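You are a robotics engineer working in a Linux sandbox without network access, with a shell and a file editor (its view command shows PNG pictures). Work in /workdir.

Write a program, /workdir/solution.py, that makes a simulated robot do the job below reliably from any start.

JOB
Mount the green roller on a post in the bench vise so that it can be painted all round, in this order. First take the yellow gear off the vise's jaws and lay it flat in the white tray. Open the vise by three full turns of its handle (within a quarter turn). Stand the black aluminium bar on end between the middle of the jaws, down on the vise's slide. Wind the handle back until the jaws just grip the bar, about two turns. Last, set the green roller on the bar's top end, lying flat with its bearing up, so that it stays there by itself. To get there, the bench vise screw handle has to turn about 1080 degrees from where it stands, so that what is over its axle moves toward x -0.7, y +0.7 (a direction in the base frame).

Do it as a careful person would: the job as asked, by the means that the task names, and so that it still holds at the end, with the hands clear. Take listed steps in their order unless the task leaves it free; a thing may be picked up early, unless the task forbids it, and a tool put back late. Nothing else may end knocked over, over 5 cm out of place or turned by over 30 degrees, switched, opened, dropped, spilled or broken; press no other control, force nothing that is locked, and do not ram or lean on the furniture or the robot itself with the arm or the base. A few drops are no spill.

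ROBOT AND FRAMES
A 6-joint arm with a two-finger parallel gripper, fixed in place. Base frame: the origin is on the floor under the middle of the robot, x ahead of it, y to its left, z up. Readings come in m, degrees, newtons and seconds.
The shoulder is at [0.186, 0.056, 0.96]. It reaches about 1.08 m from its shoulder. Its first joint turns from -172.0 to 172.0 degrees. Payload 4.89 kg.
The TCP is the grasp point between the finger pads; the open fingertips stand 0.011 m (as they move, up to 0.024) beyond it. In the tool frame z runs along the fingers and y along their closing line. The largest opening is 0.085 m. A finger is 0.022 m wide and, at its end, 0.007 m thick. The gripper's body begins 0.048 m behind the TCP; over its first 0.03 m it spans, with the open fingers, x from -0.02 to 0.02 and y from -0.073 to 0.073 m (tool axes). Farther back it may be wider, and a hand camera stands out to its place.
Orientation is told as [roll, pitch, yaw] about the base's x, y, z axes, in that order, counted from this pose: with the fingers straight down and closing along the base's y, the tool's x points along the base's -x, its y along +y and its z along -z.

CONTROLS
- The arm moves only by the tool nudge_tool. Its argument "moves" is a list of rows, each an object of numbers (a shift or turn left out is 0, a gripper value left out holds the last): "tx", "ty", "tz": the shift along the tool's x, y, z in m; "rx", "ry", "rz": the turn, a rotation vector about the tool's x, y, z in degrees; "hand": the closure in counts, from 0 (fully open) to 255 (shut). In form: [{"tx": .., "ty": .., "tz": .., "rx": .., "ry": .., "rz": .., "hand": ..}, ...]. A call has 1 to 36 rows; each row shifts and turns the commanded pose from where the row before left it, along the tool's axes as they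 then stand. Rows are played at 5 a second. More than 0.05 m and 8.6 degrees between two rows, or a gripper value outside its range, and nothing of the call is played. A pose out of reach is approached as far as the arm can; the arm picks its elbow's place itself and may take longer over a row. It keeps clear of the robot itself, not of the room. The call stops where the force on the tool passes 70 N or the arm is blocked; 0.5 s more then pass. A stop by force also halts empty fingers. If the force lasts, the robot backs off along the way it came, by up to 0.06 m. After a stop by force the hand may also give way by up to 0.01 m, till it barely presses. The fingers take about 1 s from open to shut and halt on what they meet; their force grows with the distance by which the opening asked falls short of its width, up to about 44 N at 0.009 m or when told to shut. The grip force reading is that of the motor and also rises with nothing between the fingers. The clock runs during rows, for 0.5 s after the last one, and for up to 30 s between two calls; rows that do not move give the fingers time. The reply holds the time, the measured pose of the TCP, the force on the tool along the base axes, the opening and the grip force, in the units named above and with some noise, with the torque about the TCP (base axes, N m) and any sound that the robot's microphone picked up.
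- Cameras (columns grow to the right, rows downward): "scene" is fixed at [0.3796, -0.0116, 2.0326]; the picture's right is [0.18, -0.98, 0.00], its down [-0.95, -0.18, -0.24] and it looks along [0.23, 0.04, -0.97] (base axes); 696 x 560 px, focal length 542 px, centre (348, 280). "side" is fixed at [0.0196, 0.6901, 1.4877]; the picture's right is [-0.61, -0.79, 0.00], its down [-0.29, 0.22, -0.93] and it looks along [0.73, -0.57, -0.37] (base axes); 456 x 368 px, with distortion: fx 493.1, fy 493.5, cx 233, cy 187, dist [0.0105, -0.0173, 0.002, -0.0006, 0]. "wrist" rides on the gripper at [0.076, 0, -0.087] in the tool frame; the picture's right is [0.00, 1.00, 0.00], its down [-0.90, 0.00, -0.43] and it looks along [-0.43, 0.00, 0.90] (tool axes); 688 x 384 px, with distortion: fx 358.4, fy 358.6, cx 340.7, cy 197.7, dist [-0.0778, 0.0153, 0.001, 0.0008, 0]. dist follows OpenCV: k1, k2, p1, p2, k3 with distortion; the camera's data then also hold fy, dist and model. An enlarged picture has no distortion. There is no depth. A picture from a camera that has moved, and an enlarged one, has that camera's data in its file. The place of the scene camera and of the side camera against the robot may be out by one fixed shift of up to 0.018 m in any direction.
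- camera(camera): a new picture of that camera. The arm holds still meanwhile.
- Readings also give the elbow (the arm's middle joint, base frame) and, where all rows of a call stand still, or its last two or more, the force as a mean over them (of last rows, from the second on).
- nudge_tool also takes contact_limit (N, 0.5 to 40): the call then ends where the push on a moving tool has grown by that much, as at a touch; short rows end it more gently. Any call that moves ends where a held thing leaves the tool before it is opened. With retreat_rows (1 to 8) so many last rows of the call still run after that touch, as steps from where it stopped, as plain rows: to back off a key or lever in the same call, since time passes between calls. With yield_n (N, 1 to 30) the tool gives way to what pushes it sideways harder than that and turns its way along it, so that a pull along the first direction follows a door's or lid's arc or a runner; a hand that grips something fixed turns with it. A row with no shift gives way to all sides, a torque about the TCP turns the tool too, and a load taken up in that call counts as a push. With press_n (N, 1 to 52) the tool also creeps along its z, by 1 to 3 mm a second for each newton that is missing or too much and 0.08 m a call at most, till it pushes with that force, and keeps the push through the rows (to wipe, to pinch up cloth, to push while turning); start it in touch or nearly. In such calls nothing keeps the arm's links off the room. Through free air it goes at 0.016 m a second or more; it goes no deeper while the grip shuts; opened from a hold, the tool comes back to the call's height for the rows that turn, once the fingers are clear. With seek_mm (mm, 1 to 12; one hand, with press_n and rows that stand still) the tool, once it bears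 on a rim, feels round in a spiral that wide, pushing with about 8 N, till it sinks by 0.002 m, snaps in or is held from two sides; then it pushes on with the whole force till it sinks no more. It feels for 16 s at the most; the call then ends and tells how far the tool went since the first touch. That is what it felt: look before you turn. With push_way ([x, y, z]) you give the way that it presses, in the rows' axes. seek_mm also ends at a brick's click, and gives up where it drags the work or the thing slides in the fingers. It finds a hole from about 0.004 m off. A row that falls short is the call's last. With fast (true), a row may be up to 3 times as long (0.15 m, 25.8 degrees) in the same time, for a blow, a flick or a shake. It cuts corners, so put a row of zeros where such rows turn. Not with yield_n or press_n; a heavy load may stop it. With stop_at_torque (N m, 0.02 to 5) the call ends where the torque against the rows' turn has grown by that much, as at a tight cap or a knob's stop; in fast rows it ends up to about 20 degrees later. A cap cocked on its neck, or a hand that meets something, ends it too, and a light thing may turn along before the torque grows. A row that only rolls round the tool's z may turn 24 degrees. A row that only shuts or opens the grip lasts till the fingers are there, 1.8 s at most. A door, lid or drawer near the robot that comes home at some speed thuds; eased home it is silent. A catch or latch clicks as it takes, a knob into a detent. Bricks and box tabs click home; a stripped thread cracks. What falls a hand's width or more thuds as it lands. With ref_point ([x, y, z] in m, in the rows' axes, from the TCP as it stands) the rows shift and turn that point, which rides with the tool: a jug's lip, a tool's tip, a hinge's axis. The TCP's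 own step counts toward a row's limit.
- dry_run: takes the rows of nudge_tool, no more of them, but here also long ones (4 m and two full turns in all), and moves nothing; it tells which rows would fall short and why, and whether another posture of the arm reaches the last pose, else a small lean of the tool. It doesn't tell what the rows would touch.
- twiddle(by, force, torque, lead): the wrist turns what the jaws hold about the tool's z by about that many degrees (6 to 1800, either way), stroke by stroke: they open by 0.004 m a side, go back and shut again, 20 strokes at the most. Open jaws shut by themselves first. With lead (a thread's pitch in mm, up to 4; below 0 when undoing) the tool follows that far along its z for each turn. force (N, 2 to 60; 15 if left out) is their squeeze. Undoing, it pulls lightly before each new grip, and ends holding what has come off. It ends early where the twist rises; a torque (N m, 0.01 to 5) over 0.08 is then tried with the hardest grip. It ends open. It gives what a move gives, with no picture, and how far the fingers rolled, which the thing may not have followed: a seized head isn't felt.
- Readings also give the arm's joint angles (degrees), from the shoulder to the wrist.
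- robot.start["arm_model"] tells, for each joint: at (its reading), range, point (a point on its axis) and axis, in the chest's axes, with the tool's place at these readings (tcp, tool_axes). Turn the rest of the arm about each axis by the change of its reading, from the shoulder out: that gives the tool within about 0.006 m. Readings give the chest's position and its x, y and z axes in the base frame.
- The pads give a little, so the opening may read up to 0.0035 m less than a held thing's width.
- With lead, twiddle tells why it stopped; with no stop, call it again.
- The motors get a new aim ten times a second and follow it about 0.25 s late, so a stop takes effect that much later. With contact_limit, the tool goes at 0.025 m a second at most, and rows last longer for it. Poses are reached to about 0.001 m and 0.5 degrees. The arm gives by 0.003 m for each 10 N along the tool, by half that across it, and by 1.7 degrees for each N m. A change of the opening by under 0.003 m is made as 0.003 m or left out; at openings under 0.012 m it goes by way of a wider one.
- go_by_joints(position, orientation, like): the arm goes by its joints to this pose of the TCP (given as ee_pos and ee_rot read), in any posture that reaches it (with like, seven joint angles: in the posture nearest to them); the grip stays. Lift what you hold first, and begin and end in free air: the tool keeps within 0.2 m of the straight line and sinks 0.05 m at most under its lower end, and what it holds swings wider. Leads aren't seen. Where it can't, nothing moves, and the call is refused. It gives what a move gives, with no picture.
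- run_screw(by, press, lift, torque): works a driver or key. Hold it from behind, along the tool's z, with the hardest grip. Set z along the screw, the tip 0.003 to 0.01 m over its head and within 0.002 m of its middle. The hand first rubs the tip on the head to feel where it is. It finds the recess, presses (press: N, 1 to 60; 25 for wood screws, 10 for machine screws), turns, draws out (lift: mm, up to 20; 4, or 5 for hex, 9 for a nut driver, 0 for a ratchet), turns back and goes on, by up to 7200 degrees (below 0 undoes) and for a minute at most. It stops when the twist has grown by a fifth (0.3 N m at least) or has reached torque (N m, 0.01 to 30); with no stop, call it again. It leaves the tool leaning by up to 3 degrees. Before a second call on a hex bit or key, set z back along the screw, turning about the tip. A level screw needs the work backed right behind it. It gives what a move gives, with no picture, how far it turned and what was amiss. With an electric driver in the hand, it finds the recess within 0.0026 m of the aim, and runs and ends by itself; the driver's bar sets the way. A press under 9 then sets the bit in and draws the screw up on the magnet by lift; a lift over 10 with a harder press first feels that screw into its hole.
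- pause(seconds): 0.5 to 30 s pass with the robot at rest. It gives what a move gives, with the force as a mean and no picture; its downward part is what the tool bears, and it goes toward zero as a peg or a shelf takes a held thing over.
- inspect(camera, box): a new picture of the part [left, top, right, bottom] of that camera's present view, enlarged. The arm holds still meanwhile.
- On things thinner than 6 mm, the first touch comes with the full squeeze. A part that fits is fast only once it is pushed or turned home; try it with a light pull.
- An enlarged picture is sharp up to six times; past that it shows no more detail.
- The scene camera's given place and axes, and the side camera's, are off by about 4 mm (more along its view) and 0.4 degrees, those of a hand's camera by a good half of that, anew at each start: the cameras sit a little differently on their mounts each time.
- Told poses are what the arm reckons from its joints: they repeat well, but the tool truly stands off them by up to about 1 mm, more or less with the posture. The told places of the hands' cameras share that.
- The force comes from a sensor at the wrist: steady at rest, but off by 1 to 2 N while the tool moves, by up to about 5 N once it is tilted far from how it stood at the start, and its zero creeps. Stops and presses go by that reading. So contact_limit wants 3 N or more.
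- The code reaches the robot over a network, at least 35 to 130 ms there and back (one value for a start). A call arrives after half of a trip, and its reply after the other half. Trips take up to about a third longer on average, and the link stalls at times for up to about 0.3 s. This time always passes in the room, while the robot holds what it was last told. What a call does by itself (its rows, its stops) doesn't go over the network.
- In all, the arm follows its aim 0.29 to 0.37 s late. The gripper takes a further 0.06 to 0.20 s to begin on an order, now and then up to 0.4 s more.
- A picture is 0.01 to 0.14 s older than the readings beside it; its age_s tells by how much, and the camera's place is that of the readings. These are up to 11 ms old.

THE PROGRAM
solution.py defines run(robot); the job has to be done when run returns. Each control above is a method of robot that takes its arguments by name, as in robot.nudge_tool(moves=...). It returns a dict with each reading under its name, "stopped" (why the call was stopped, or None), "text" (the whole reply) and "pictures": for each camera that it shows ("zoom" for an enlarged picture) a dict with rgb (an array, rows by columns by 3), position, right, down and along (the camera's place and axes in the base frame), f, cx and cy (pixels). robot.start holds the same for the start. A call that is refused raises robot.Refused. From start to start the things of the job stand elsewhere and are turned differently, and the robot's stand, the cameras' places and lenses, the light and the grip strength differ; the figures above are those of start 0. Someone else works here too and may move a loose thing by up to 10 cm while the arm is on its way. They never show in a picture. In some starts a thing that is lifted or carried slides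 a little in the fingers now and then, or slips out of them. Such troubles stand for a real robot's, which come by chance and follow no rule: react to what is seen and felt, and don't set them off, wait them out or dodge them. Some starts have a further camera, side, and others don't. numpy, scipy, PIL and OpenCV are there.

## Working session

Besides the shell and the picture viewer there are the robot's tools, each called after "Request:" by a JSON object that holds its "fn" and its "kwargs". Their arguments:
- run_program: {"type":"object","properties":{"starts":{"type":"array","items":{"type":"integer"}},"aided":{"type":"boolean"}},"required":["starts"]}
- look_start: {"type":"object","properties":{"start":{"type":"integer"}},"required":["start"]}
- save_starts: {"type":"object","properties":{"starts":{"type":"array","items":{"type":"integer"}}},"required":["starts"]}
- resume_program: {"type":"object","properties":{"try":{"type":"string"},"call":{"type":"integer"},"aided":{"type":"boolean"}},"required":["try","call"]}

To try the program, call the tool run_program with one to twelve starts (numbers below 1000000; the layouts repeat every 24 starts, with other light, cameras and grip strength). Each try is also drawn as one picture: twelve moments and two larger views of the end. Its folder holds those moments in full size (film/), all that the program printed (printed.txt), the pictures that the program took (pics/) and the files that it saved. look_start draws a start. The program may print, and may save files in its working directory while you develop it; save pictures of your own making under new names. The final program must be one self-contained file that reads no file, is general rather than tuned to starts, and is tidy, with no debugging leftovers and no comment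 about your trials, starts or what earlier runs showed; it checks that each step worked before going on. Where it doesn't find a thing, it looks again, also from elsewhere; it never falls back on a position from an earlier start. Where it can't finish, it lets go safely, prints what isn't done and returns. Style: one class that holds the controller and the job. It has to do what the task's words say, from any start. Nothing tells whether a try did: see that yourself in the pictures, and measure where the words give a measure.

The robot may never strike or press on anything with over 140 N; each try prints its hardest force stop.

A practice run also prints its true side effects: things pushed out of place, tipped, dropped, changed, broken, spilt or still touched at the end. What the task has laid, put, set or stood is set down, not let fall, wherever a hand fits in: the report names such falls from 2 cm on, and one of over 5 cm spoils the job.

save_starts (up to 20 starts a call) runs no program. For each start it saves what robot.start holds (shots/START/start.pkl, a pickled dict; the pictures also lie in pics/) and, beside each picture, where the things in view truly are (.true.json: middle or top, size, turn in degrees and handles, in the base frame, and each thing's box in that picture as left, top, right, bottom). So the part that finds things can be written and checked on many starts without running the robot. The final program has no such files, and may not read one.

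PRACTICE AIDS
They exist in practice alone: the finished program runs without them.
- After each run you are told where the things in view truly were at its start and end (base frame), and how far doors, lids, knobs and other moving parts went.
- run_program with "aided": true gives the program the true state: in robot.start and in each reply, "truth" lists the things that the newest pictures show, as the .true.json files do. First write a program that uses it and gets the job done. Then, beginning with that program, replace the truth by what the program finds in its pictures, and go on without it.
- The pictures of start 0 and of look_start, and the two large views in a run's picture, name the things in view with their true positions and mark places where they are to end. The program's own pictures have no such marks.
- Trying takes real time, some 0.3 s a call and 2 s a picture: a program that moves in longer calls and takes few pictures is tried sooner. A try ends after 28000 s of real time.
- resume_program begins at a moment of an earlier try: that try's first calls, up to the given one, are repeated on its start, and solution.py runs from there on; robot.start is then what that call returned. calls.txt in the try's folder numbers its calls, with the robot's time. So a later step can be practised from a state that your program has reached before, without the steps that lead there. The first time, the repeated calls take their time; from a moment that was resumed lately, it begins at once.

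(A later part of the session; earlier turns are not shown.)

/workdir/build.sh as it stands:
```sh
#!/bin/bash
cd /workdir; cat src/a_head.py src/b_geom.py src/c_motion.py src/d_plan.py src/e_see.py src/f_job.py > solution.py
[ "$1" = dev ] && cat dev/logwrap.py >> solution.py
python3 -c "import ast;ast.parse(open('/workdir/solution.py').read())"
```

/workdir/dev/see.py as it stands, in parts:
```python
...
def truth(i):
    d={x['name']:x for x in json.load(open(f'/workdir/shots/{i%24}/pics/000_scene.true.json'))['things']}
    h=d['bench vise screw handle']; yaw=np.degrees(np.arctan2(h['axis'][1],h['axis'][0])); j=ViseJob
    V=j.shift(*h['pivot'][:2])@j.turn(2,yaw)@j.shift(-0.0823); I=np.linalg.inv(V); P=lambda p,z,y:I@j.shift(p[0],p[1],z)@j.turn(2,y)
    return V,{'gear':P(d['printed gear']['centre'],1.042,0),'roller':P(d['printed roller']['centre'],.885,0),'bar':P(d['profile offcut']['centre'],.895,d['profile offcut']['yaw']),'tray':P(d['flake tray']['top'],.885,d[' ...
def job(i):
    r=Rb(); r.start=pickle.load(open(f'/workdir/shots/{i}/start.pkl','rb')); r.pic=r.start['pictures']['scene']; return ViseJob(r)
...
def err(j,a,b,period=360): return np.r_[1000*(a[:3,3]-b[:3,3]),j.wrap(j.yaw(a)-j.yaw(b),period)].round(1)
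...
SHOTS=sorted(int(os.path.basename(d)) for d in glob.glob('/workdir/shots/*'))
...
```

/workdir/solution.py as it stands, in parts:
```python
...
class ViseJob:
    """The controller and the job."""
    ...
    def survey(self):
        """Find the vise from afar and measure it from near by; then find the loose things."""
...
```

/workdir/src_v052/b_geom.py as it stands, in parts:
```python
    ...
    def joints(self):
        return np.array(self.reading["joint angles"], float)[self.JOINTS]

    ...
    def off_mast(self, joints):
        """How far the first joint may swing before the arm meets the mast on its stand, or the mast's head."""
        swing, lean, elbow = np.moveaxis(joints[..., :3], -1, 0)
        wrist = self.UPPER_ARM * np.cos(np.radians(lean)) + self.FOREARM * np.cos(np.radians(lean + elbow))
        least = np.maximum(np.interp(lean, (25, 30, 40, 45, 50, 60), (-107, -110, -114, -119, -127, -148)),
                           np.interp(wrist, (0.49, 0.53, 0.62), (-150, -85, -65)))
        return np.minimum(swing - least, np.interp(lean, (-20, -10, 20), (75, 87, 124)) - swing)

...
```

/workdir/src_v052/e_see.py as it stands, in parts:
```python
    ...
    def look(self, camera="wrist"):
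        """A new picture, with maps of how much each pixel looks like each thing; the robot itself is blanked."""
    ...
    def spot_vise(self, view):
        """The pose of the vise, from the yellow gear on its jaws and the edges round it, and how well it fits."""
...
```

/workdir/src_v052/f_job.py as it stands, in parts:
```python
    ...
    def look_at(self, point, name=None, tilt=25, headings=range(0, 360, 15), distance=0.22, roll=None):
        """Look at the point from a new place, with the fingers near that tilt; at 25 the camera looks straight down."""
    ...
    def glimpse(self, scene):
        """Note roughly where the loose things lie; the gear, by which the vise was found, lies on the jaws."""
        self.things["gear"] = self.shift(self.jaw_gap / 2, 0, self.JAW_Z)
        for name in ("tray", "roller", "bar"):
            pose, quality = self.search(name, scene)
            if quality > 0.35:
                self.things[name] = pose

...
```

```bash
cd /workdir && cat > dev/s173.py <<'E'
import sys; sys.path.insert(0,'/workdir/dev')
from see import *
class Stop(Exception): pass
for i in [s for s in SHOTS if s>2000]:
    j=job(i); T,th=truth(i); out=[i,i%24,j.joints[:3],round(float(j.off_mast(j.joints)),1)]
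    sc=j.look('scene'); j.vise,q=j.spot_vise(sc); out+=[round(q,2),err(j,j.vise,T)]; j.glimpse(sc)
    def play(poses,**k):
        out.append(len(poses)); raise Stop
    j.play=play
    try: j.look_at((-0.05,0,1.0),'gear',15,distance=.29,roll=np.copysign(110,j.joints[5]))
    except Stop: pass
    except RuntimeError as e: out.append(str(e))
    print(*out, sorted(j.things))
E
python3 dev/s173.py
```

```text
2020 4 [-93.4  -5.7  80.9] 2.9 0.84 [-13.4  -3.6   0.    0.2] 12 ['bar', 'gear', 'roller', 'tray']
2021 5 [-18.6  -9.8  78.2] 59.0 0.75 [22.1 -3.7  0.  -0.1] 15 ['bar', 'gear', 'roller', 'tray']
2024 8 [ 42.2 -16.7  81.7] 36.8 0.8 [10.7 13.3  0.  -0.6] 13 ['bar', 'gear', 'roller', 'tray']
2026 10 [ 12.  -10.4  84.4] 74.5 0.8 [ 8.8  9.2  0.  -0. ] 14 ['bar', 'gear', 'roller', 'tray']
2028 12 [-27.7  -9.7  78.1] 49.9 0.86 [ -4.1 -10.    0.    0. ] 14 ['bar', 'gear', 'roller', 'tray']
2032 16 [ 6.4 -2.  79.4] 90.5 0.85 [ -0.1 -14.    0.   -0.5] 25 ['bar', 'gear', 'roller', 'tray']
2033 17 [-8.5 -6.8 83.6] 98.5 0.66 [-11.3  -0.4   0.   -0.2] 28 ['bar', 'gear', 'roller', 'tray']
2035 19 [-113.1    9.    69.6] -6.1 0.73 [15.2  7.   0.  -0.4] 14 ['bar', 'gear', 'roller', 'tray']
2037 21 [-66.8  -6.2  71.9] 6.2 0.82 [ 0.3  5.5  0.  -0.3] 7 ['bar', 'gear', 'roller', 'tray']
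2039 23 [-30.1 -10.3  80.7] 50.5 0.78 [14.4  8.   0.   0.3] 12 ['bar', 'gear', 'roller', 'tray']
2044 4 [-26.6  -7.   81.7] 66.1 0.8 [-12.6  -8.7   0.   -0.1] 16 ['bar', 'gear', 'roller', 'tray']
2045 5 [-95.4  -6.3  85.4] 11.6 0.74 [ 3.3 -7.7  0.  -0.2] 9 ['bar', 'gear', 'roller', 'tray']
2048 8 [-23.6 -15.5  86.7] 60.1 0.79 [15.6  0.2  0.  -0.6] 19 ['bar', 'gear', 'roller', 'tray']
2050 10 [ -2.8 -19.5  81.2] 69.7 0.82 [-9.1  5.8  0.  -0.5] 23 ['bar', 'gear', 'roller', 'tray']
2052 12 [-50.4 -20.4  84.9] 26.4 0.82 [-10.2 -29.8   0.   -0.2] 11 ['bar', 'gear', 'roller', 'tray']
2056 16 [-97.7  -6.7  85.7] 9.3 0.87 [ 7.5 17.5  0.   0.2] 8 ['bar', 'gear', 'roller', 'tray']
2057 17 [-64.8  -6.3  71.5] 7.6 0.76 [-13.7 -16.4   0.    0.2] 13 ['bar', 'gear', 'roller', 'tray']
2059 19 [-69.4  -8.5  82.3] 16.1 0.78 [-22.5  -0.5   0.   -0.2] 12 ['bar', 'gear', 'roller', 'tray']
2061 21 [-94.5  -0.4  74.5] -10.0 0.67 [ -7.7 -11.3   0.    0.4] 7 ['bar', 'gear', 'roller', 'tray']
2063 23 [-104.3   -4.9   84.2] 2.7 0.79 [-0.1  1.   0.  -0.1] 11 ['bar', 'gear', 'roller', 'tray']
2068 4 [-27.  -20.2  82.4] 46.5 0.8 [ 11.5 -13.    0.   -0. ] 19 ['bar', 'gear', 'roller', 'tray']
2069 5 [-29.5 -10.3  80.6] 51.0 0.83 [ 18.7 -12.5   0.    0.1] 13 ['bar', 'gear', 'roller', 'tray']
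2074 10 [ 63.4 -13.4  76.9] 19.5 0.78 [  6.7 -10.2   0.   -0.4] 12 ['bar', 'gear', 'roller', 'tray']
2076 12 [-115.8   -3.2   82.6] -8.8 0.76 [ 6.8  5.9  0.  -0.1] 10 ['bar', 'gear', 'roller', 'tray']
2080 16 [-56.5   3.   69.6] 25.9 0.79 [ 0.8 12.9  0.  -0.2] 7 ['bar', 'gear', 'roller', 'tray']
2083 19 [-88.7  -4.   71. ] -14.2 0.78 [-7.2 -4.6  0.   0.3] 11 ['bar', 'gear', 'roller', 'tray']
2085 21 [-104.9   -5.3   84.3] 2.1 0.78 [-7.6 16.2  0.  -0.4] 9 ['bar', 'gear', 'roller', 'tray']
2087 23 [-61.4 -18.4  80.1] 10.5 0.81 [-1.9 11.9  0.  -0.3] 9 ['bar', 'gear', 'roller', 'tray']
2092 4 [-45.3 -16.9  73.5] 19.7 0.84 [ 3.8  4.7  0.  -0.1] 15 ['bar', 'gear', 'roller', 'tray']
2093 5 [-109.4   -8.7   87.4] -2.4 0.87 [ -9.2 -13.1   0.    0.4] 12 ['bar', 'gear', 'roller', 'tray']
2098 10 [80.2 -2.9 78.6] 15.6 0.71 [15.4 -0.3  0.  -0.2] 13 ['bar', 'gear', 'roller', 'tray']
2100 12 [-107.   -10.2   88.7] 0.0 0.79 [ 3.  -2.   0.   0.3] 9 ['bar', 'gear', 'roller', 'tray']
2104 16 [-34.6  -9.7  78.7] 43.9 0.85 [-10.2 -12.4   0.    0.2] 13 ['bar', 'gear', 'roller', 'tray']
2107 19 [-92.2  -2.1  81.5] 14.8 0.75 [ -4.6 -11.1   0.   -0.4] 10 ['bar', 'gear', 'roller', 'tray']
2109 21 [-111.1    6.9   64.4] -30.0 0.75 [ 0.3 -3.3  0.  -0.6] 11 ['bar', 'gear', 'roller', 'tray']
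2111 23 [-62.5 -19.5  84.4] 14.3 0.81 [-13.    5.1   0.   -0.3] 8 ['bar', 'gear', 'roller', 'tray']
2116 4 [-95.9  -5.5  80.9] 2.3 0.81 [-3.1 -2.3  0.   0.2] 12 ['bar', 'gear', 'roller', 'tray']
2140 4 [-26.8 -10.9  83.1] 56.6 0.8 [-14.7  -5.4   0.   -0.1] 17 ['bar', 'gear', 'roller', 'tray']
2164 4 [-60.2 -17.6  77.6] 9.0 0.76 [-8.5 -7.5  0.  -0.1] 13 ['bar', 'gear', 'roller', 'tray']
2188 4 [-113.7   -6.2   85.2] -6.7 0.85 [ 4.9 10.3  0.   0.4] 18 ['bar', 'gear', 'roller', 'tray']
```

```bash
cd /workdir && ./build.sh dev && cat >> solution.py <<'E'

def only_survey(self):
    try: self.survey(); print('surveyed')
    except RuntimeError as e: print('FAILED', e)
ViseJob.run = only_survey
E
```

```text
(no output)
```

Request:
{"fn": "run_program", "kwargs": {"starts": [172,2061,2076,2083,2093,2100,2109,2188]}}

```text
start 172: the program ran to its end; ended at 26 s after 12 calls; force stops 0; side effects: none; picture: runs/059_start172/film.png
truly, at the start (base frame, m): printed gear middle [0.474, -0.658, 1.051], turned -135.0 degrees; flake tray top [0.968, -0.16, 0.889], turned 152.0 degrees; bench vise screw handle middle [0.411, -0.713, 0.927], turned to 360.0 degrees (shut -1080.0, open 5400.0); profile offcut middle [0.673, -0.462, 0.895], turned 144.0 degrees; bench vise jaws top [0.468, -0.656, 0.977], turned -135.0 degrees; printed roller middle [0.82, -0.311, 0.893], turned -135.0 degrees
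truly, at the end (base frame, m): printed gear middle [0.474, -0.658, 1.051], turned -135.0 degrees; flake tray top [0.968, -0.16, 0.889], turned 152.0 degrees; bench vise screw handle middle [0.411, -0.713, 0.927], turned to 360.0 degrees (shut -1080.0, open 5400.0); profile offcut middle [0.673, -0.462, 0.895], turned 144.0 degrees; bench vise jaws top [0.468, -0.656, 0.977], turned -135.0 degrees; printed roller middle [0.82, -0.311, 0.893], turned -135.0 degrees; flake tray middle [0.968, -0.16, 0.905], turned 152.0 degrees; cube printer power switch middle [1.036, -0.286, 0.936], turned to -12.0 degrees (shut -12.0, open 12.0); cube printer print button middle [1.086, -0.215, 0.933], slid to -0.0 (shut 0.0, open 0.003); cube printer home button middle [1.106, -0.196, 0.933], slid to -0.0 (shut 0.0, open 0.003); cube printer unload button middle [1.125, -0.177, 0.933], slid to -0.0 (shut 0.0, open 0.003); cube printer load button middle [1.144, -0.158, 0.933], slid to -0.0 (shut 0.0, open 0.003); second printed roller bearing middle [0.82, -0.311, 0.904], slid to 0.0 (shut 0.0, open 0.006); cube printer right levelling wheel middle [1.089, -0.332, 0.961], turned to 180.0 degrees (shut 0.0, open 270.0); cube printer heat button middle [1.163, -0.139, 0.933], slid to -0.0 (shut 0.0, open 0.003); cube printer left levelling wheel middle [1.202, -0.219, 0.961], turned to 90.0 degrees (shut 0.0, open 270.0)
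truly, parts that move: bench vise screw handle turns from -1080 (shut) to 5400 (open) degrees: 360 at the start, 360 to 360 on the way, 360 at the end; bench vise jaw slides from -12 (shut) to 60 (open) mm: 4 at the start, 4 to 4 on the way, 4 at the end; green-trim printer print button slides from 0 (shut) to 3 (open) mm: -0 at the start, -0 to -0 on the way, -0 at the end; green-trim printer home button slides from 0 (shut) to 3 (open) mm: -0 at the start, -0 to -0 on the way, -0 at the end; green-trim printer unload button slides from 0 (shut) to 3 (open) mm: -0 at the start, -0 to -0 on the way, -0 at the end; green-trim printer print head slides from -80 (shut) to 140 (open) mm: 0 at the start, 0 to 0 on the way, 0 at the end; green-trim printer load button slides from 0 (shut) to 3 (open) mm: -0 at the start, -0 to -0 on the way, -0 at the end; green-trim printer heat button slides from 0 (shut) to 3 (open) mm: -0 at the start, -0 to -0 on the way, -0 at the end
surveyed

start 2061: the program ran to its end; ended at 20 s after 9 calls; force stops 0; side effects: none; picture: runs/059_start2061/film.png
truly, at the start (base frame, m): printed gear middle [0.32, -0.55, 1.051], turned 180.0 degrees; flake tray top [0.92, -0.547, 0.889], turned -13.0 degrees; bench vise screw handle middle [0.236, -0.545, 0.927], turned to 360.0 degrees (shut -1080.0, open 5400.0); profile offcut middle [0.569, -0.522, 0.895], turned 148.0 degrees; bench vise jaws top [0.317, -0.545, 0.977], turned 180.0 degrees; printed roller middle [0.81, -0.55, 0.893], turned 180.0 degrees; bench vise jaw middle [0.344, -0.545, 0.965], slid to 0.004 (shut -0.012, open 0.06)
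truly, at the end (base frame, m): printed gear middle [0.32, -0.55, 1.051], turned 180.0 degrees; flake tray top [0.92, -0.547, 0.889], turned -13.0 degrees; bench vise screw handle middle [0.236, -0.545, 0.927], turned to 360.0 degrees (shut -1080.0, open 5400.0); profile offcut middle [0.569, -0.522, 0.895], turned 148.0 degrees; bench vise jaws top [0.317, -0.545, 0.977], turned 180.0 degrees; printed roller middle [0.81, -0.55, 0.893], turned 180.0 degrees; flake tray middle [0.92, -0.547, 0.905], turned -13.0 degrees; second printed roller bearing middle [0.81, -0.55, 0.904], slid to 0.0 (shut 0.0, open 0.006); cube printer power switch middle [0.98, -0.685, 0.936], turned to -12.0 degrees (shut -12.0, open 12.0); cube printer print button middle [1.066, -0.671, 0.933], slid to -0.0 (shut 0.0, open 0.003); cube printer right levelling wheel middle [0.985, -0.755, 0.961], turned to 180.0 degrees (shut 0.0, open 270.0); cube printer home button middle [1.093, -0.671, 0.933], slid to -0.0 (shut 0.0, open 0.003); cube printer unload button middle [1.12, -0.671, 0.933], slid to -0.0 (shut 0.0, open 0.003); test cube middle [0.565, -0.725, 0.973], turned -170.0 degrees; green-trim printer feed tube middle [0.693, -0.743, 1.244]; green-trim printer bed middle [0.565, -0.755, 0.954], slid to -0.0 (shut -0.02, open 0.12)
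truly, parts that move: bench vise screw handle turns from -1080 (shut) to 5400 (open) degrees: 360 at the start, 360 to 360 on the way, 360 at the end; bench vise jaw slides from -12 (shut) to 60 (open) mm: 4 at the start, 4 to 4 on the way, 4 at the end; green-trim printer print button slides from 0 (shut) to 3 (open) mm: -0 at the start, -0 to -0 on the way, -0 at the end; green-trim printer home button slides from 0 (shut) to 3 (open) mm: -0 at the start, -0 to -0 on the way, -0 at the end; green-trim printer unload button slides from 0 (shut) to 3 (open) mm: -0 at the start, -0 to -0 on the way, -0 at the end; green-trim printer print head slides from -80 (shut) to 140 (open) mm: 0 at the start, 0 to 0 on the way, 0 at the end; green-trim printer load button slides from 0 (shut) to 3 (open) mm: -0 at the start, -0 to -0 on the way, -0 at the end; green-trim printer heat button slides from 0 (shut) to 3 (open) mm: -0 at the start, -0 to -0 on the way, -0 at the end
surveyed

start 2076: the program ran to its end; ended at 20 s after 9 calls; force stops 0; side effects: none; picture: runs/059_start2076/film.png
truly, at the start (base frame, m): printed gear middle [0.27, -0.5, 1.051], turned 180.0 degrees; flake tray top [0.88, -0.505, 0.889], turned -90.0 degrees; bench vise screw handle middle [0.186, -0.495, 0.927], turned to 360.0 degrees (shut -1080.0, open 5400.0); profile offcut middle [0.522, -0.524, 0.895], turned 146.0 degrees; bench vise jaws top [0.267, -0.495, 0.977], turned 180.0 degrees; printed roller middle [0.76, -0.5, 0.893], turned 180.0 degrees; bench vise jaw middle [0.294, -0.495, 0.965], slid to 0.004 (shut -0.012, open 0.06)
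truly, at the end (base frame, m): printed gear middle [0.27, -0.5, 1.051], turned 180.0 degrees; flake tray top [0.88, -0.505, 0.889], turned -90.0 degrees; bench vise screw handle middle [0.186, -0.495, 0.927], turned to 360.0 degrees (shut -1080.0, open 5400.0); profile offcut middle [0.522, -0.524, 0.895], turned 146.0 degrees; bench vise jaws top [0.267, -0.495, 0.977], turned 180.0 degrees; printed roller middle [0.76, -0.5, 0.893], turned 180.0 degrees; second printed roller bearing middle [0.76, -0.5, 0.904], slid to 0.0 (shut 0.0, open 0.006); flake tray middle [0.88, -0.505, 0.905], turned -90.0 degrees; cube printer power switch middle [0.93, -0.635, 0.936], turned to -12.0 degrees (shut -12.0, open 12.0); cube printer right levelling wheel middle [0.935, -0.705, 0.961], turned to 180.0 degrees (shut 0.0, open 270.0); cube printer print button middle [1.016, -0.621, 0.933], slid to -0.0 (shut 0.0, open 0.003); cube printer home button middle [1.043, -0.621, 0.933], slid to -0.0 (shut 0.0, open 0.003); cube printer unload button middle [1.07, -0.621, 0.933], slid to -0.0 (shut 0.0, open 0.003); cube printer load button middle [1.097, -0.621, 0.933], slid to -0.0 (shut 0.0, open 0.003); green-trim printer feed tube middle [0.643, -0.693, 1.244]; cube printer heat button middle [1.124, -0.621, 0.933], slid to -0.0 (shut 0.0, open 0.003)
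truly, parts that move: bench vise screw handle turns from -1080 (shut) to 5400 (open) degrees: 360 at the start, 360 to 360 on the way, 360 at the end; bench vise jaw slides from -12 (shut) to 60 (open) mm: 4 at the start, 4 to 4 on the way, 4 at the end; green-trim printer print button slides from 0 (shut) to 3 (open) mm: -0 at the start, -0 to -0 on the way, -0 at the end; green-trim printer home button slides from 0 (shut) to 3 (open) mm: -0 at the start, -0 to -0 on the way, -0 at the end; green-trim printer unload button slides from 0 (shut) to 3 (open) mm: -0 at the start, -0 to -0 on the way, -0 at the end; green-trim printer print head slides from -80 (shut) to 140 (open) mm: 0 at the start, 0 to 0 on the way, 0 at the end; green-trim printer load button slides from 0 (shut) to 3 (open) mm: -0 at the start, -0 to -0 on the way, -0 at the end; green-trim printer heat button slides from 0 (shut) to 3 (open) mm: -0 at the start, -0 to -0 on the way, -0 at the end
surveyed

start 2083: the program ran to its end; ended at 20 s after 9 calls; force stops 0; side effects: none; picture: runs/059_start2083/film.png
truly, at the start (base frame, m): printed gear middle [0.27, -0.8, 1.051], turned -180.0 degrees; flake tray top [0.964, -0.796, 0.889], turned -65.0 degrees; bench vise screw handle middle [0.187, -0.795, 0.927], turned to 360.0 degrees (shut -1080.0, open 5400.0); profile offcut middle [0.635, -0.776, 0.895], turned -139.0 degrees; bench vise jaws top [0.267, -0.795, 0.977], turned -180.0 degrees; printed roller middle [0.76, -0.8, 0.893], turned -180.0 degrees
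truly, at the end (base frame, m): printed gear middle [0.27, -0.8, 1.051], turned -180.0 degrees; flake tray top [0.964, -0.796, 0.889], turned -65.0 degrees; bench vise screw handle middle [0.187, -0.795, 0.927], turned to 360.0 degrees (shut -1080.0, open 5400.0); profile offcut middle [0.635, -0.776, 0.895], turned -139.0 degrees; printed roller middle [0.76, -0.8, 0.893], turned -180.0 degrees; second printed roller bearing middle [0.76, -0.8, 0.904], slid to 0.0 (shut 0.0, open 0.006); flake tray middle [0.964, -0.796, 0.905], turned -65.0 degrees; cube printer power switch middle [0.93, -0.935, 0.936], turned to -12.0 degrees (shut -12.0, open 12.0); cube printer print button middle [1.016, -0.92, 0.933], slid to -0.0 (shut 0.0, open 0.003); green-trim printer feed tube middle [0.643, -0.993, 1.244]; cube printer right levelling wheel middle [0.935, -1.005, 0.961], turned to 180.0 degrees (shut 0.0, open 270.0); cube printer home button middle [1.043, -0.92, 0.933], slid to -0.0 (shut 0.0, open 0.003); cube printer print head middle [0.924, -0.948, 1.36], slid to 0.0 (shut -0.21, open 0.03); cube printer gantry middle [0.984, -0.93, 1.349], slid to -0.0 (shut 0.0, open 0.29); cube printer unload button middle [1.07, -0.92, 0.933], slid to -0.0 (shut 0.0, open 0.003); cube printer load button middle [1.097, -0.92, 0.933], slid to -0.0 (shut 0.0, open 0.003)
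truly, parts that move: bench vise screw handle turns from -1080 (shut) to 5400 (open) degrees: 360 at the start, 360 to 360 on the way, 360 at the end; bench vise jaw slides from -12 (shut) to 60 (open) mm: 4 at the start, 4 to 4 on the way, 4 at the end; green-trim printer print button slides from 0 (shut) to 3 (open) mm: -0 at the start, -0 to -0 on the way, -0 at the end; green-trim printer home button slides from 0 (shut) to 3 (open) mm: -0 at the start, -0 to -0 on the way, -0 at the end; green-trim printer print head slides from -80 (shut) to 140 (open) mm: 0 at the start, 0 to 0 on the way, 0 at the end; green-trim printer unload button slides from 0 (shut) to 3 (open) mm: -0 at the start, -0 to -0 on the way, -0 at the end; green-trim printer load button slides from 0 (shut) to 3 (open) mm: -0 at the start, -0 to -0 on the way, -0 at the end; green-trim printer heat button slides from 0 (shut) to 3 (open) mm: -0 at the start, -0 to -0 on the way, -0 at the end
surveyed

start 2093: the program ran to its end; ended at 21 s after 9 calls; force stops 0; side effects: none; picture: runs/059_start2093/film.png
truly, at the start (base frame, m): printed gear middle [0.37, -0.5, 1.051], turned 180.0 degrees; flake tray top [0.98, -0.505, 0.889], turned -90.0 degrees; bench vise screw handle middle [0.286, -0.495, 0.927], turned to 360.0 degrees (shut -1080.0, open 5400.0); profile offcut middle [0.77, -0.515, 0.895], turned -70.0 degrees; bench vise jaws top [0.367, -0.495, 0.977], turned 180.0 degrees; printed roller middle [0.86, -0.5, 0.893], turned 180.0 degrees; bench vise jaw middle [0.394, -0.495, 0.965], slid to 0.004 (shut -0.012, open 0.06)
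truly, at the end (base frame, m): printed gear middle [0.37, -0.5, 1.051], turned 180.0 degrees; flake tray top [0.98, -0.505, 0.889], turned -90.0 degrees; bench vise screw handle middle [0.286, -0.495, 0.927], turned to 360.0 degrees (shut -1080.0, open 5400.0); profile offcut middle [0.77, -0.515, 0.895], turned -70.0 degrees; bench vise jaws top [0.367, -0.495, 0.977], turned 180.0 degrees; printed roller middle [0.86, -0.5, 0.893], turned 180.0 degrees; second printed roller bearing middle [0.86, -0.5, 0.904], slid to 0.0 (shut 0.0, open 0.006); flake tray middle [0.98, -0.505, 0.905], turned -90.0 degrees; cube printer power switch middle [1.03, -0.635, 0.936], turned to -12.0 degrees (shut -12.0, open 12.0); cube printer print button middle [1.116, -0.621, 0.933], slid to -0.0 (shut 0.0, open 0.003); cube printer right levelling wheel middle [1.035, -0.705, 0.961], turned to 180.0 degrees (shut 0.0, open 270.0); cube printer home button middle [1.143, -0.621, 0.933], slid to -0.0 (shut 0.0, open 0.003); cube printer unload button middle [1.17, -0.621, 0.933], slid to -0.0 (shut 0.0, open 0.003); cube printer load button middle [1.197, -0.621, 0.933], slid to -0.0 (shut 0.0, open 0.003); cube printer heat button middle [1.224, -0.621, 0.933], slid to -0.0 (shut 0.0, open 0.003); cube printer left levelling wheel middle [1.195, -0.705, 0.961], turned to 90.0 degrees (shut 0.0, open 270.0)
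truly, parts that move: bench vise screw handle turns from -1080 (shut) to 5400 (open) degrees: 360 at the start, 360 to 360 on the way, 360 at the end; bench vise jaw slides from -12 (shut) to 60 (open) mm: 4 at the start, 4 to 4 on the way, 4 at the end; green-trim printer print button slides from 0 (shut) to 3 (open) mm: -0 at the start, -0 to -0 on the way, -0 at the end; green-trim printer home button slides from 0 (shut) to 3 (open) mm: -0 at the start, -0 to -0 on the way, -0 at the end; green-trim printer unload button slides from 0 (shut) to 3 (open) mm: -0 at the start, -0 to -0 on the way, -0 at the end; green-trim printer print head slides from -80 (shut) to 140 (open) mm: 0 at the start, 0 to 0 on the way, 0 at the end; green-trim printer load button slides from 0 (shut) to 3 (open) mm: -0 at the start, -0 to -0 on the way, -0 at the end; green-trim printer heat button slides from 0 (shut) to 3 (open) mm: -0 at the start, -0 to -0 on the way, -0 at the end
surveyed

start 2100: the program ran to its end; ended at 21 s after 9 calls; force stops 0; side effects: none; picture: runs/059_start2100/film.png
truly, at the start (base frame, m): printed gear middle [0.27, -0.5, 1.051], turned 180.0 degrees; flake tray top [0.88, -0.505, 0.889], turned -90.0 degrees; bench vise screw handle middle [0.186, -0.495, 0.927], turned to 360.0 degrees (shut -1080.0, open 5400.0); profile offcut middle [0.522, -0.524, 0.895], turned 146.0 degrees; bench vise jaws top [0.267, -0.495, 0.977], turned 180.0 degrees; printed roller middle [0.76, -0.5, 0.893], turned 180.0 degrees; bench vise jaw middle [0.294, -0.495, 0.965], slid to 0.004 (shut -0.012, open 0.06)
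truly, at the end (base frame, m): printed gear middle [0.27, -0.5, 1.051], turned 180.0 degrees; flake tray top [0.88, -0.505, 0.889], turned -90.0 degrees; bench vise screw handle middle [0.186, -0.495, 0.927], turned to 360.0 degrees (shut -1080.0, open 5400.0); profile offcut middle [0.522, -0.524, 0.895], turned 146.0 degrees; bench vise jaws top [0.267, -0.495, 0.977], turned 180.0 degrees; printed roller middle [0.76, -0.5, 0.893], turned 180.0 degrees; second printed roller bearing middle [0.76, -0.5, 0.904], slid to 0.0 (shut 0.0, open 0.006); flake tray middle [0.88, -0.505, 0.905], turned -90.0 degrees; cube printer power switch middle [0.93, -0.635, 0.936], turned to -12.0 degrees (shut -12.0, open 12.0); cube printer right levelling wheel middle [0.935, -0.705, 0.961], turned to 180.0 degrees (shut 0.0, open 270.0); cube printer print button middle [1.016, -0.621, 0.933], slid to -0.0 (shut 0.0, open 0.003); cube printer home button middle [1.043, -0.621, 0.933], slid to -0.0 (shut 0.0, open 0.003); cube printer unload button middle [1.07, -0.621, 0.933], slid to -0.0 (shut 0.0, open 0.003); cube printer load button middle [1.097, -0.621, 0.933], slid to -0.0 (shut 0.0, open 0.003); green-trim printer feed tube middle [0.643, -0.693, 1.244]; cube printer left levelling wheel middle [1.095, -0.705, 0.961], turned to 90.0 degrees (shut 0.0, open 270.0)
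truly, parts that move: bench vise screw handle turns from -1080 (shut) to 5400 (open) degrees: 360 at the start, 360 to 360 on the way, 360 at the end; bench vise jaw slides from -12 (shut) to 60 (open) mm: 4 at the start, 4 to 4 on the way, 4 at the end; green-trim printer print button slides from 0 (shut) to 3 (open) mm: -0 at the start, -0 to -0 on the way, -0 at the end; green-trim printer home button slides from 0 (shut) to 3 (open) mm: -0 at the start, -0 to -0 on the way, -0 at the end; green-trim printer unload button slides from 0 (shut) to 3 (open) mm: -0 at the start, -0 to -0 on the way, -0 at the end; green-trim printer print head slides from -80 (shut) to 140 (open) mm: 0 at the start, 0 to 0 on the way, 0 at the end; green-trim printer load button slides from 0 (shut) to 3 (open) mm: -0 at the start, -0 to -0 on the way, -0 at the end; green-trim printer heat button slides from 0 (shut) to 3 (open) mm: -0 at the start, -0 to -0 on the way, -0 at the end
surveyed

start 2109: the program ran to its end; ended at 20 s after 9 calls; force stops 0; side effects: none; picture: runs/059_start2109/film.png
truly, at the start (base frame, m): printed gear middle [0.32, -0.55, 1.051], turned 180.0 degrees; flake tray top [0.92, -0.547, 0.889], turned -13.0 degrees; bench vise screw handle middle [0.236, -0.545, 0.927], turned to 360.0 degrees (shut -1080.0, open 5400.0); profile offcut middle [0.569, -0.522, 0.895], turned 148.0 degrees; bench vise jaws top [0.317, -0.545, 0.977], turned 180.0 degrees; printed roller middle [0.81, -0.55, 0.893], turned 180.0 degrees
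truly, at the end (base frame, m): printed gear middle [0.32, -0.55, 1.051], turned 180.0 degrees; flake tray top [0.92, -0.547, 0.889], turned -13.0 degrees; bench vise screw handle middle [0.236, -0.545, 0.927], turned to 360.0 degrees (shut -1080.0, open 5400.0); profile offcut middle [0.569, -0.522, 0.895], turned 148.0 degrees; bench vise jaws top [0.317, -0.545, 0.977], turned 180.0 degrees; printed roller middle [0.81, -0.55, 0.893], turned 180.0 degrees; flake tray middle [0.92, -0.547, 0.905], turned -13.0 degrees; second printed roller bearing middle [0.81, -0.55, 0.904], slid to 0.0 (shut 0.0, open 0.006); cube printer power switch middle [0.98, -0.685, 0.936], turned to -12.0 degrees (shut -12.0, open 12.0); cube printer print button middle [1.066, -0.671, 0.933], slid to -0.0 (shut 0.0, open 0.003); cube printer right levelling wheel middle [0.985, -0.755, 0.961], turned to 180.0 degrees (shut 0.0, open 270.0); cube printer home button middle [1.093, -0.671, 0.933], slid to -0.0 (shut 0.0, open 0.003); cube printer unload button middle [1.12, -0.671, 0.933], slid to -0.0 (shut 0.0, open 0.003); cube printer load button middle [1.147, -0.671, 0.933], slid to -0.0 (shut 0.0, open 0.003); cube printer heat button middle [1.174, -0.671, 0.933], slid to -0.0 (shut 0.0, open 0.003); cube printer left levelling wheel middle [1.145, -0.755, 0.961], turned to 90.0 degrees (shut 0.0, open 270.0)
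truly, parts that move: bench vise screw handle turns from -1080 (shut) to 5400 (open) degrees: 360 at the start, 360 to 360 on the way, 360 at the end; bench vise jaw slides from -12 (shut) to 60 (open) mm: 4 at the start, 4 to 4 on the way, 4 at the end; green-trim printer print button slides from 0 (shut) to 3 (open) mm: -0 at the start, -0 to -0 on the way, -0 at the end; green-trim printer home button slides from 0 (shut) to 3 (open) mm: -0 at the start, -0 to -0 on the way, -0 at the end; green-trim printer unload button slides from 0 (shut) to 3 (open) mm: -0 at the start, -0 to -0 on the way, -0 at the end; green-trim printer print head slides from -80 (shut) to 140 (open) mm: 0 at the start, 0 to 0 on the way, 0 at the end; green-trim printer load button slides from 0 (shut) to 3 (open) mm: -0 at the start, -0 to -0 on the way, -0 at the end; green-trim printer heat button slides from 0 (shut) to 3 (open) mm: -0 at the start, -0 to -0 on the way, -0 at the end
surveyed

start 2188: the program ran to its end; ended at 26 s after 9 calls; force stops 0; side effects: none; picture: runs/059_start2188/film.png
truly, at the start (base frame, m): printed gear middle [0.474, -0.658, 1.051], turned -135.0 degrees; flake tray top [0.968, -0.16, 0.889], turned 152.0 degrees; bench vise screw handle middle [0.411, -0.713, 0.927], turned to 360.0 degrees (shut -1080.0, open 5400.0); profile offcut middle [0.673, -0.462, 0.895], turned 144.0 degrees; bench vise jaws top [0.468, -0.656, 0.977], turned -135.0 degrees; printed roller middle [0.82, -0.311, 0.893], turned -135.0 degrees
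truly, at the end (base frame, m): printed gear middle [0.474, -0.658, 1.051], turned -135.0 degrees; flake tray top [0.968, -0.16, 0.889], turned 152.0 degrees; bench vise screw handle middle [0.411, -0.713, 0.927], turned to 360.0 degrees (shut -1080.0, open 5400.0); profile offcut middle [0.673, -0.462, 0.895], turned 144.0 degrees; bench vise jaws top [0.468, -0.656, 0.977], turned -135.0 degrees; printed roller middle [0.82, -0.311, 0.893], turned -135.0 degrees; flake tray middle [0.968, -0.16, 0.905], turned 152.0 degrees; cube printer power switch middle [1.036, -0.286, 0.936], turned to -12.0 degrees (shut -12.0, open 12.0); cube printer print button middle [1.086, -0.215, 0.933], slid to -0.0 (shut 0.0, open 0.003); cube printer home button middle [1.106, -0.196, 0.933], slid to -0.0 (shut 0.0, open 0.003); cube printer unload button middle [1.125, -0.177, 0.933], slid to -0.0 (shut 0.0, open 0.003); cube printer load button middle [1.144, -0.158, 0.933], slid to -0.0 (shut 0.0, open 0.003); second printed roller bearing middle [0.82, -0.311, 0.904], slid to 0.0 (shut 0.0, open 0.006); cube printer heat button middle [1.163, -0.139, 0.933], slid to -0.0 (shut 0.0, open 0.003); cube printer left levelling wheel middle [1.202, -0.219, 0.961], turned to 90.0 degrees (shut 0.0, open 270.0); cube printer bed middle [1.245, -0.375, 0.989], slid to -0.0 (shut 0.0, open 0.284)
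truly, parts that move: bench vise screw handle turns from -1080 (shut) to 5400 (open) degrees: 360 at the start, 360 to 360 on the way, 360 at the end; bench vise jaw slides from -12 (shut) to 60 (open) mm: 4 at the start, 4 to 4 on the way, 4 at the end; green-trim printer print button slides from 0 (shut) to 3 (open) mm: -0 at the start, -0 to -0 on the way, -0 at the end; green-trim printer home button slides from 0 (shut) to 3 (open) mm: -0 at the start, -0 to -0 on the way, -0 at the end; green-trim printer unload button slides from 0 (shut) to 3 (open) mm: -0 at the start, -0 to -0 on the way, -0 at the end; green-trim printer print head slides from -80 (shut) to 140 (open) mm: 0 at the start, 0 to 0 on the way, 0 at the end; green-trim printer load button slides from 0 (shut) to 3 (open) mm: -0 at the start, -0 to -0 on the way, -0 at the end; green-trim printer heat button slides from 0 (shut) to 3 (open) mm: -0 at the start, -0 to -0 on the way, -0 at the end
surveyed
```

```bash
cd /workdir && grep -H "step_aside\|STOP" runs/057_*/log.txt | cut -c1-200
```

```text
grep: runs/057_*/log.txt: No such file or directory
```

```bash
cd /workdir && grep -H "step_aside\|STOP" runs/059_*/log.txt | cut -c1-200; ./build.sh dev; rm -rf src_v059; cp -r src src_v059
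```

```text
runs/059_start172/log.txt:   #4 [4] step_aside P[ -47.9   -0.  1181.3] y-0 t15.0 -> None  (0.0s)
```

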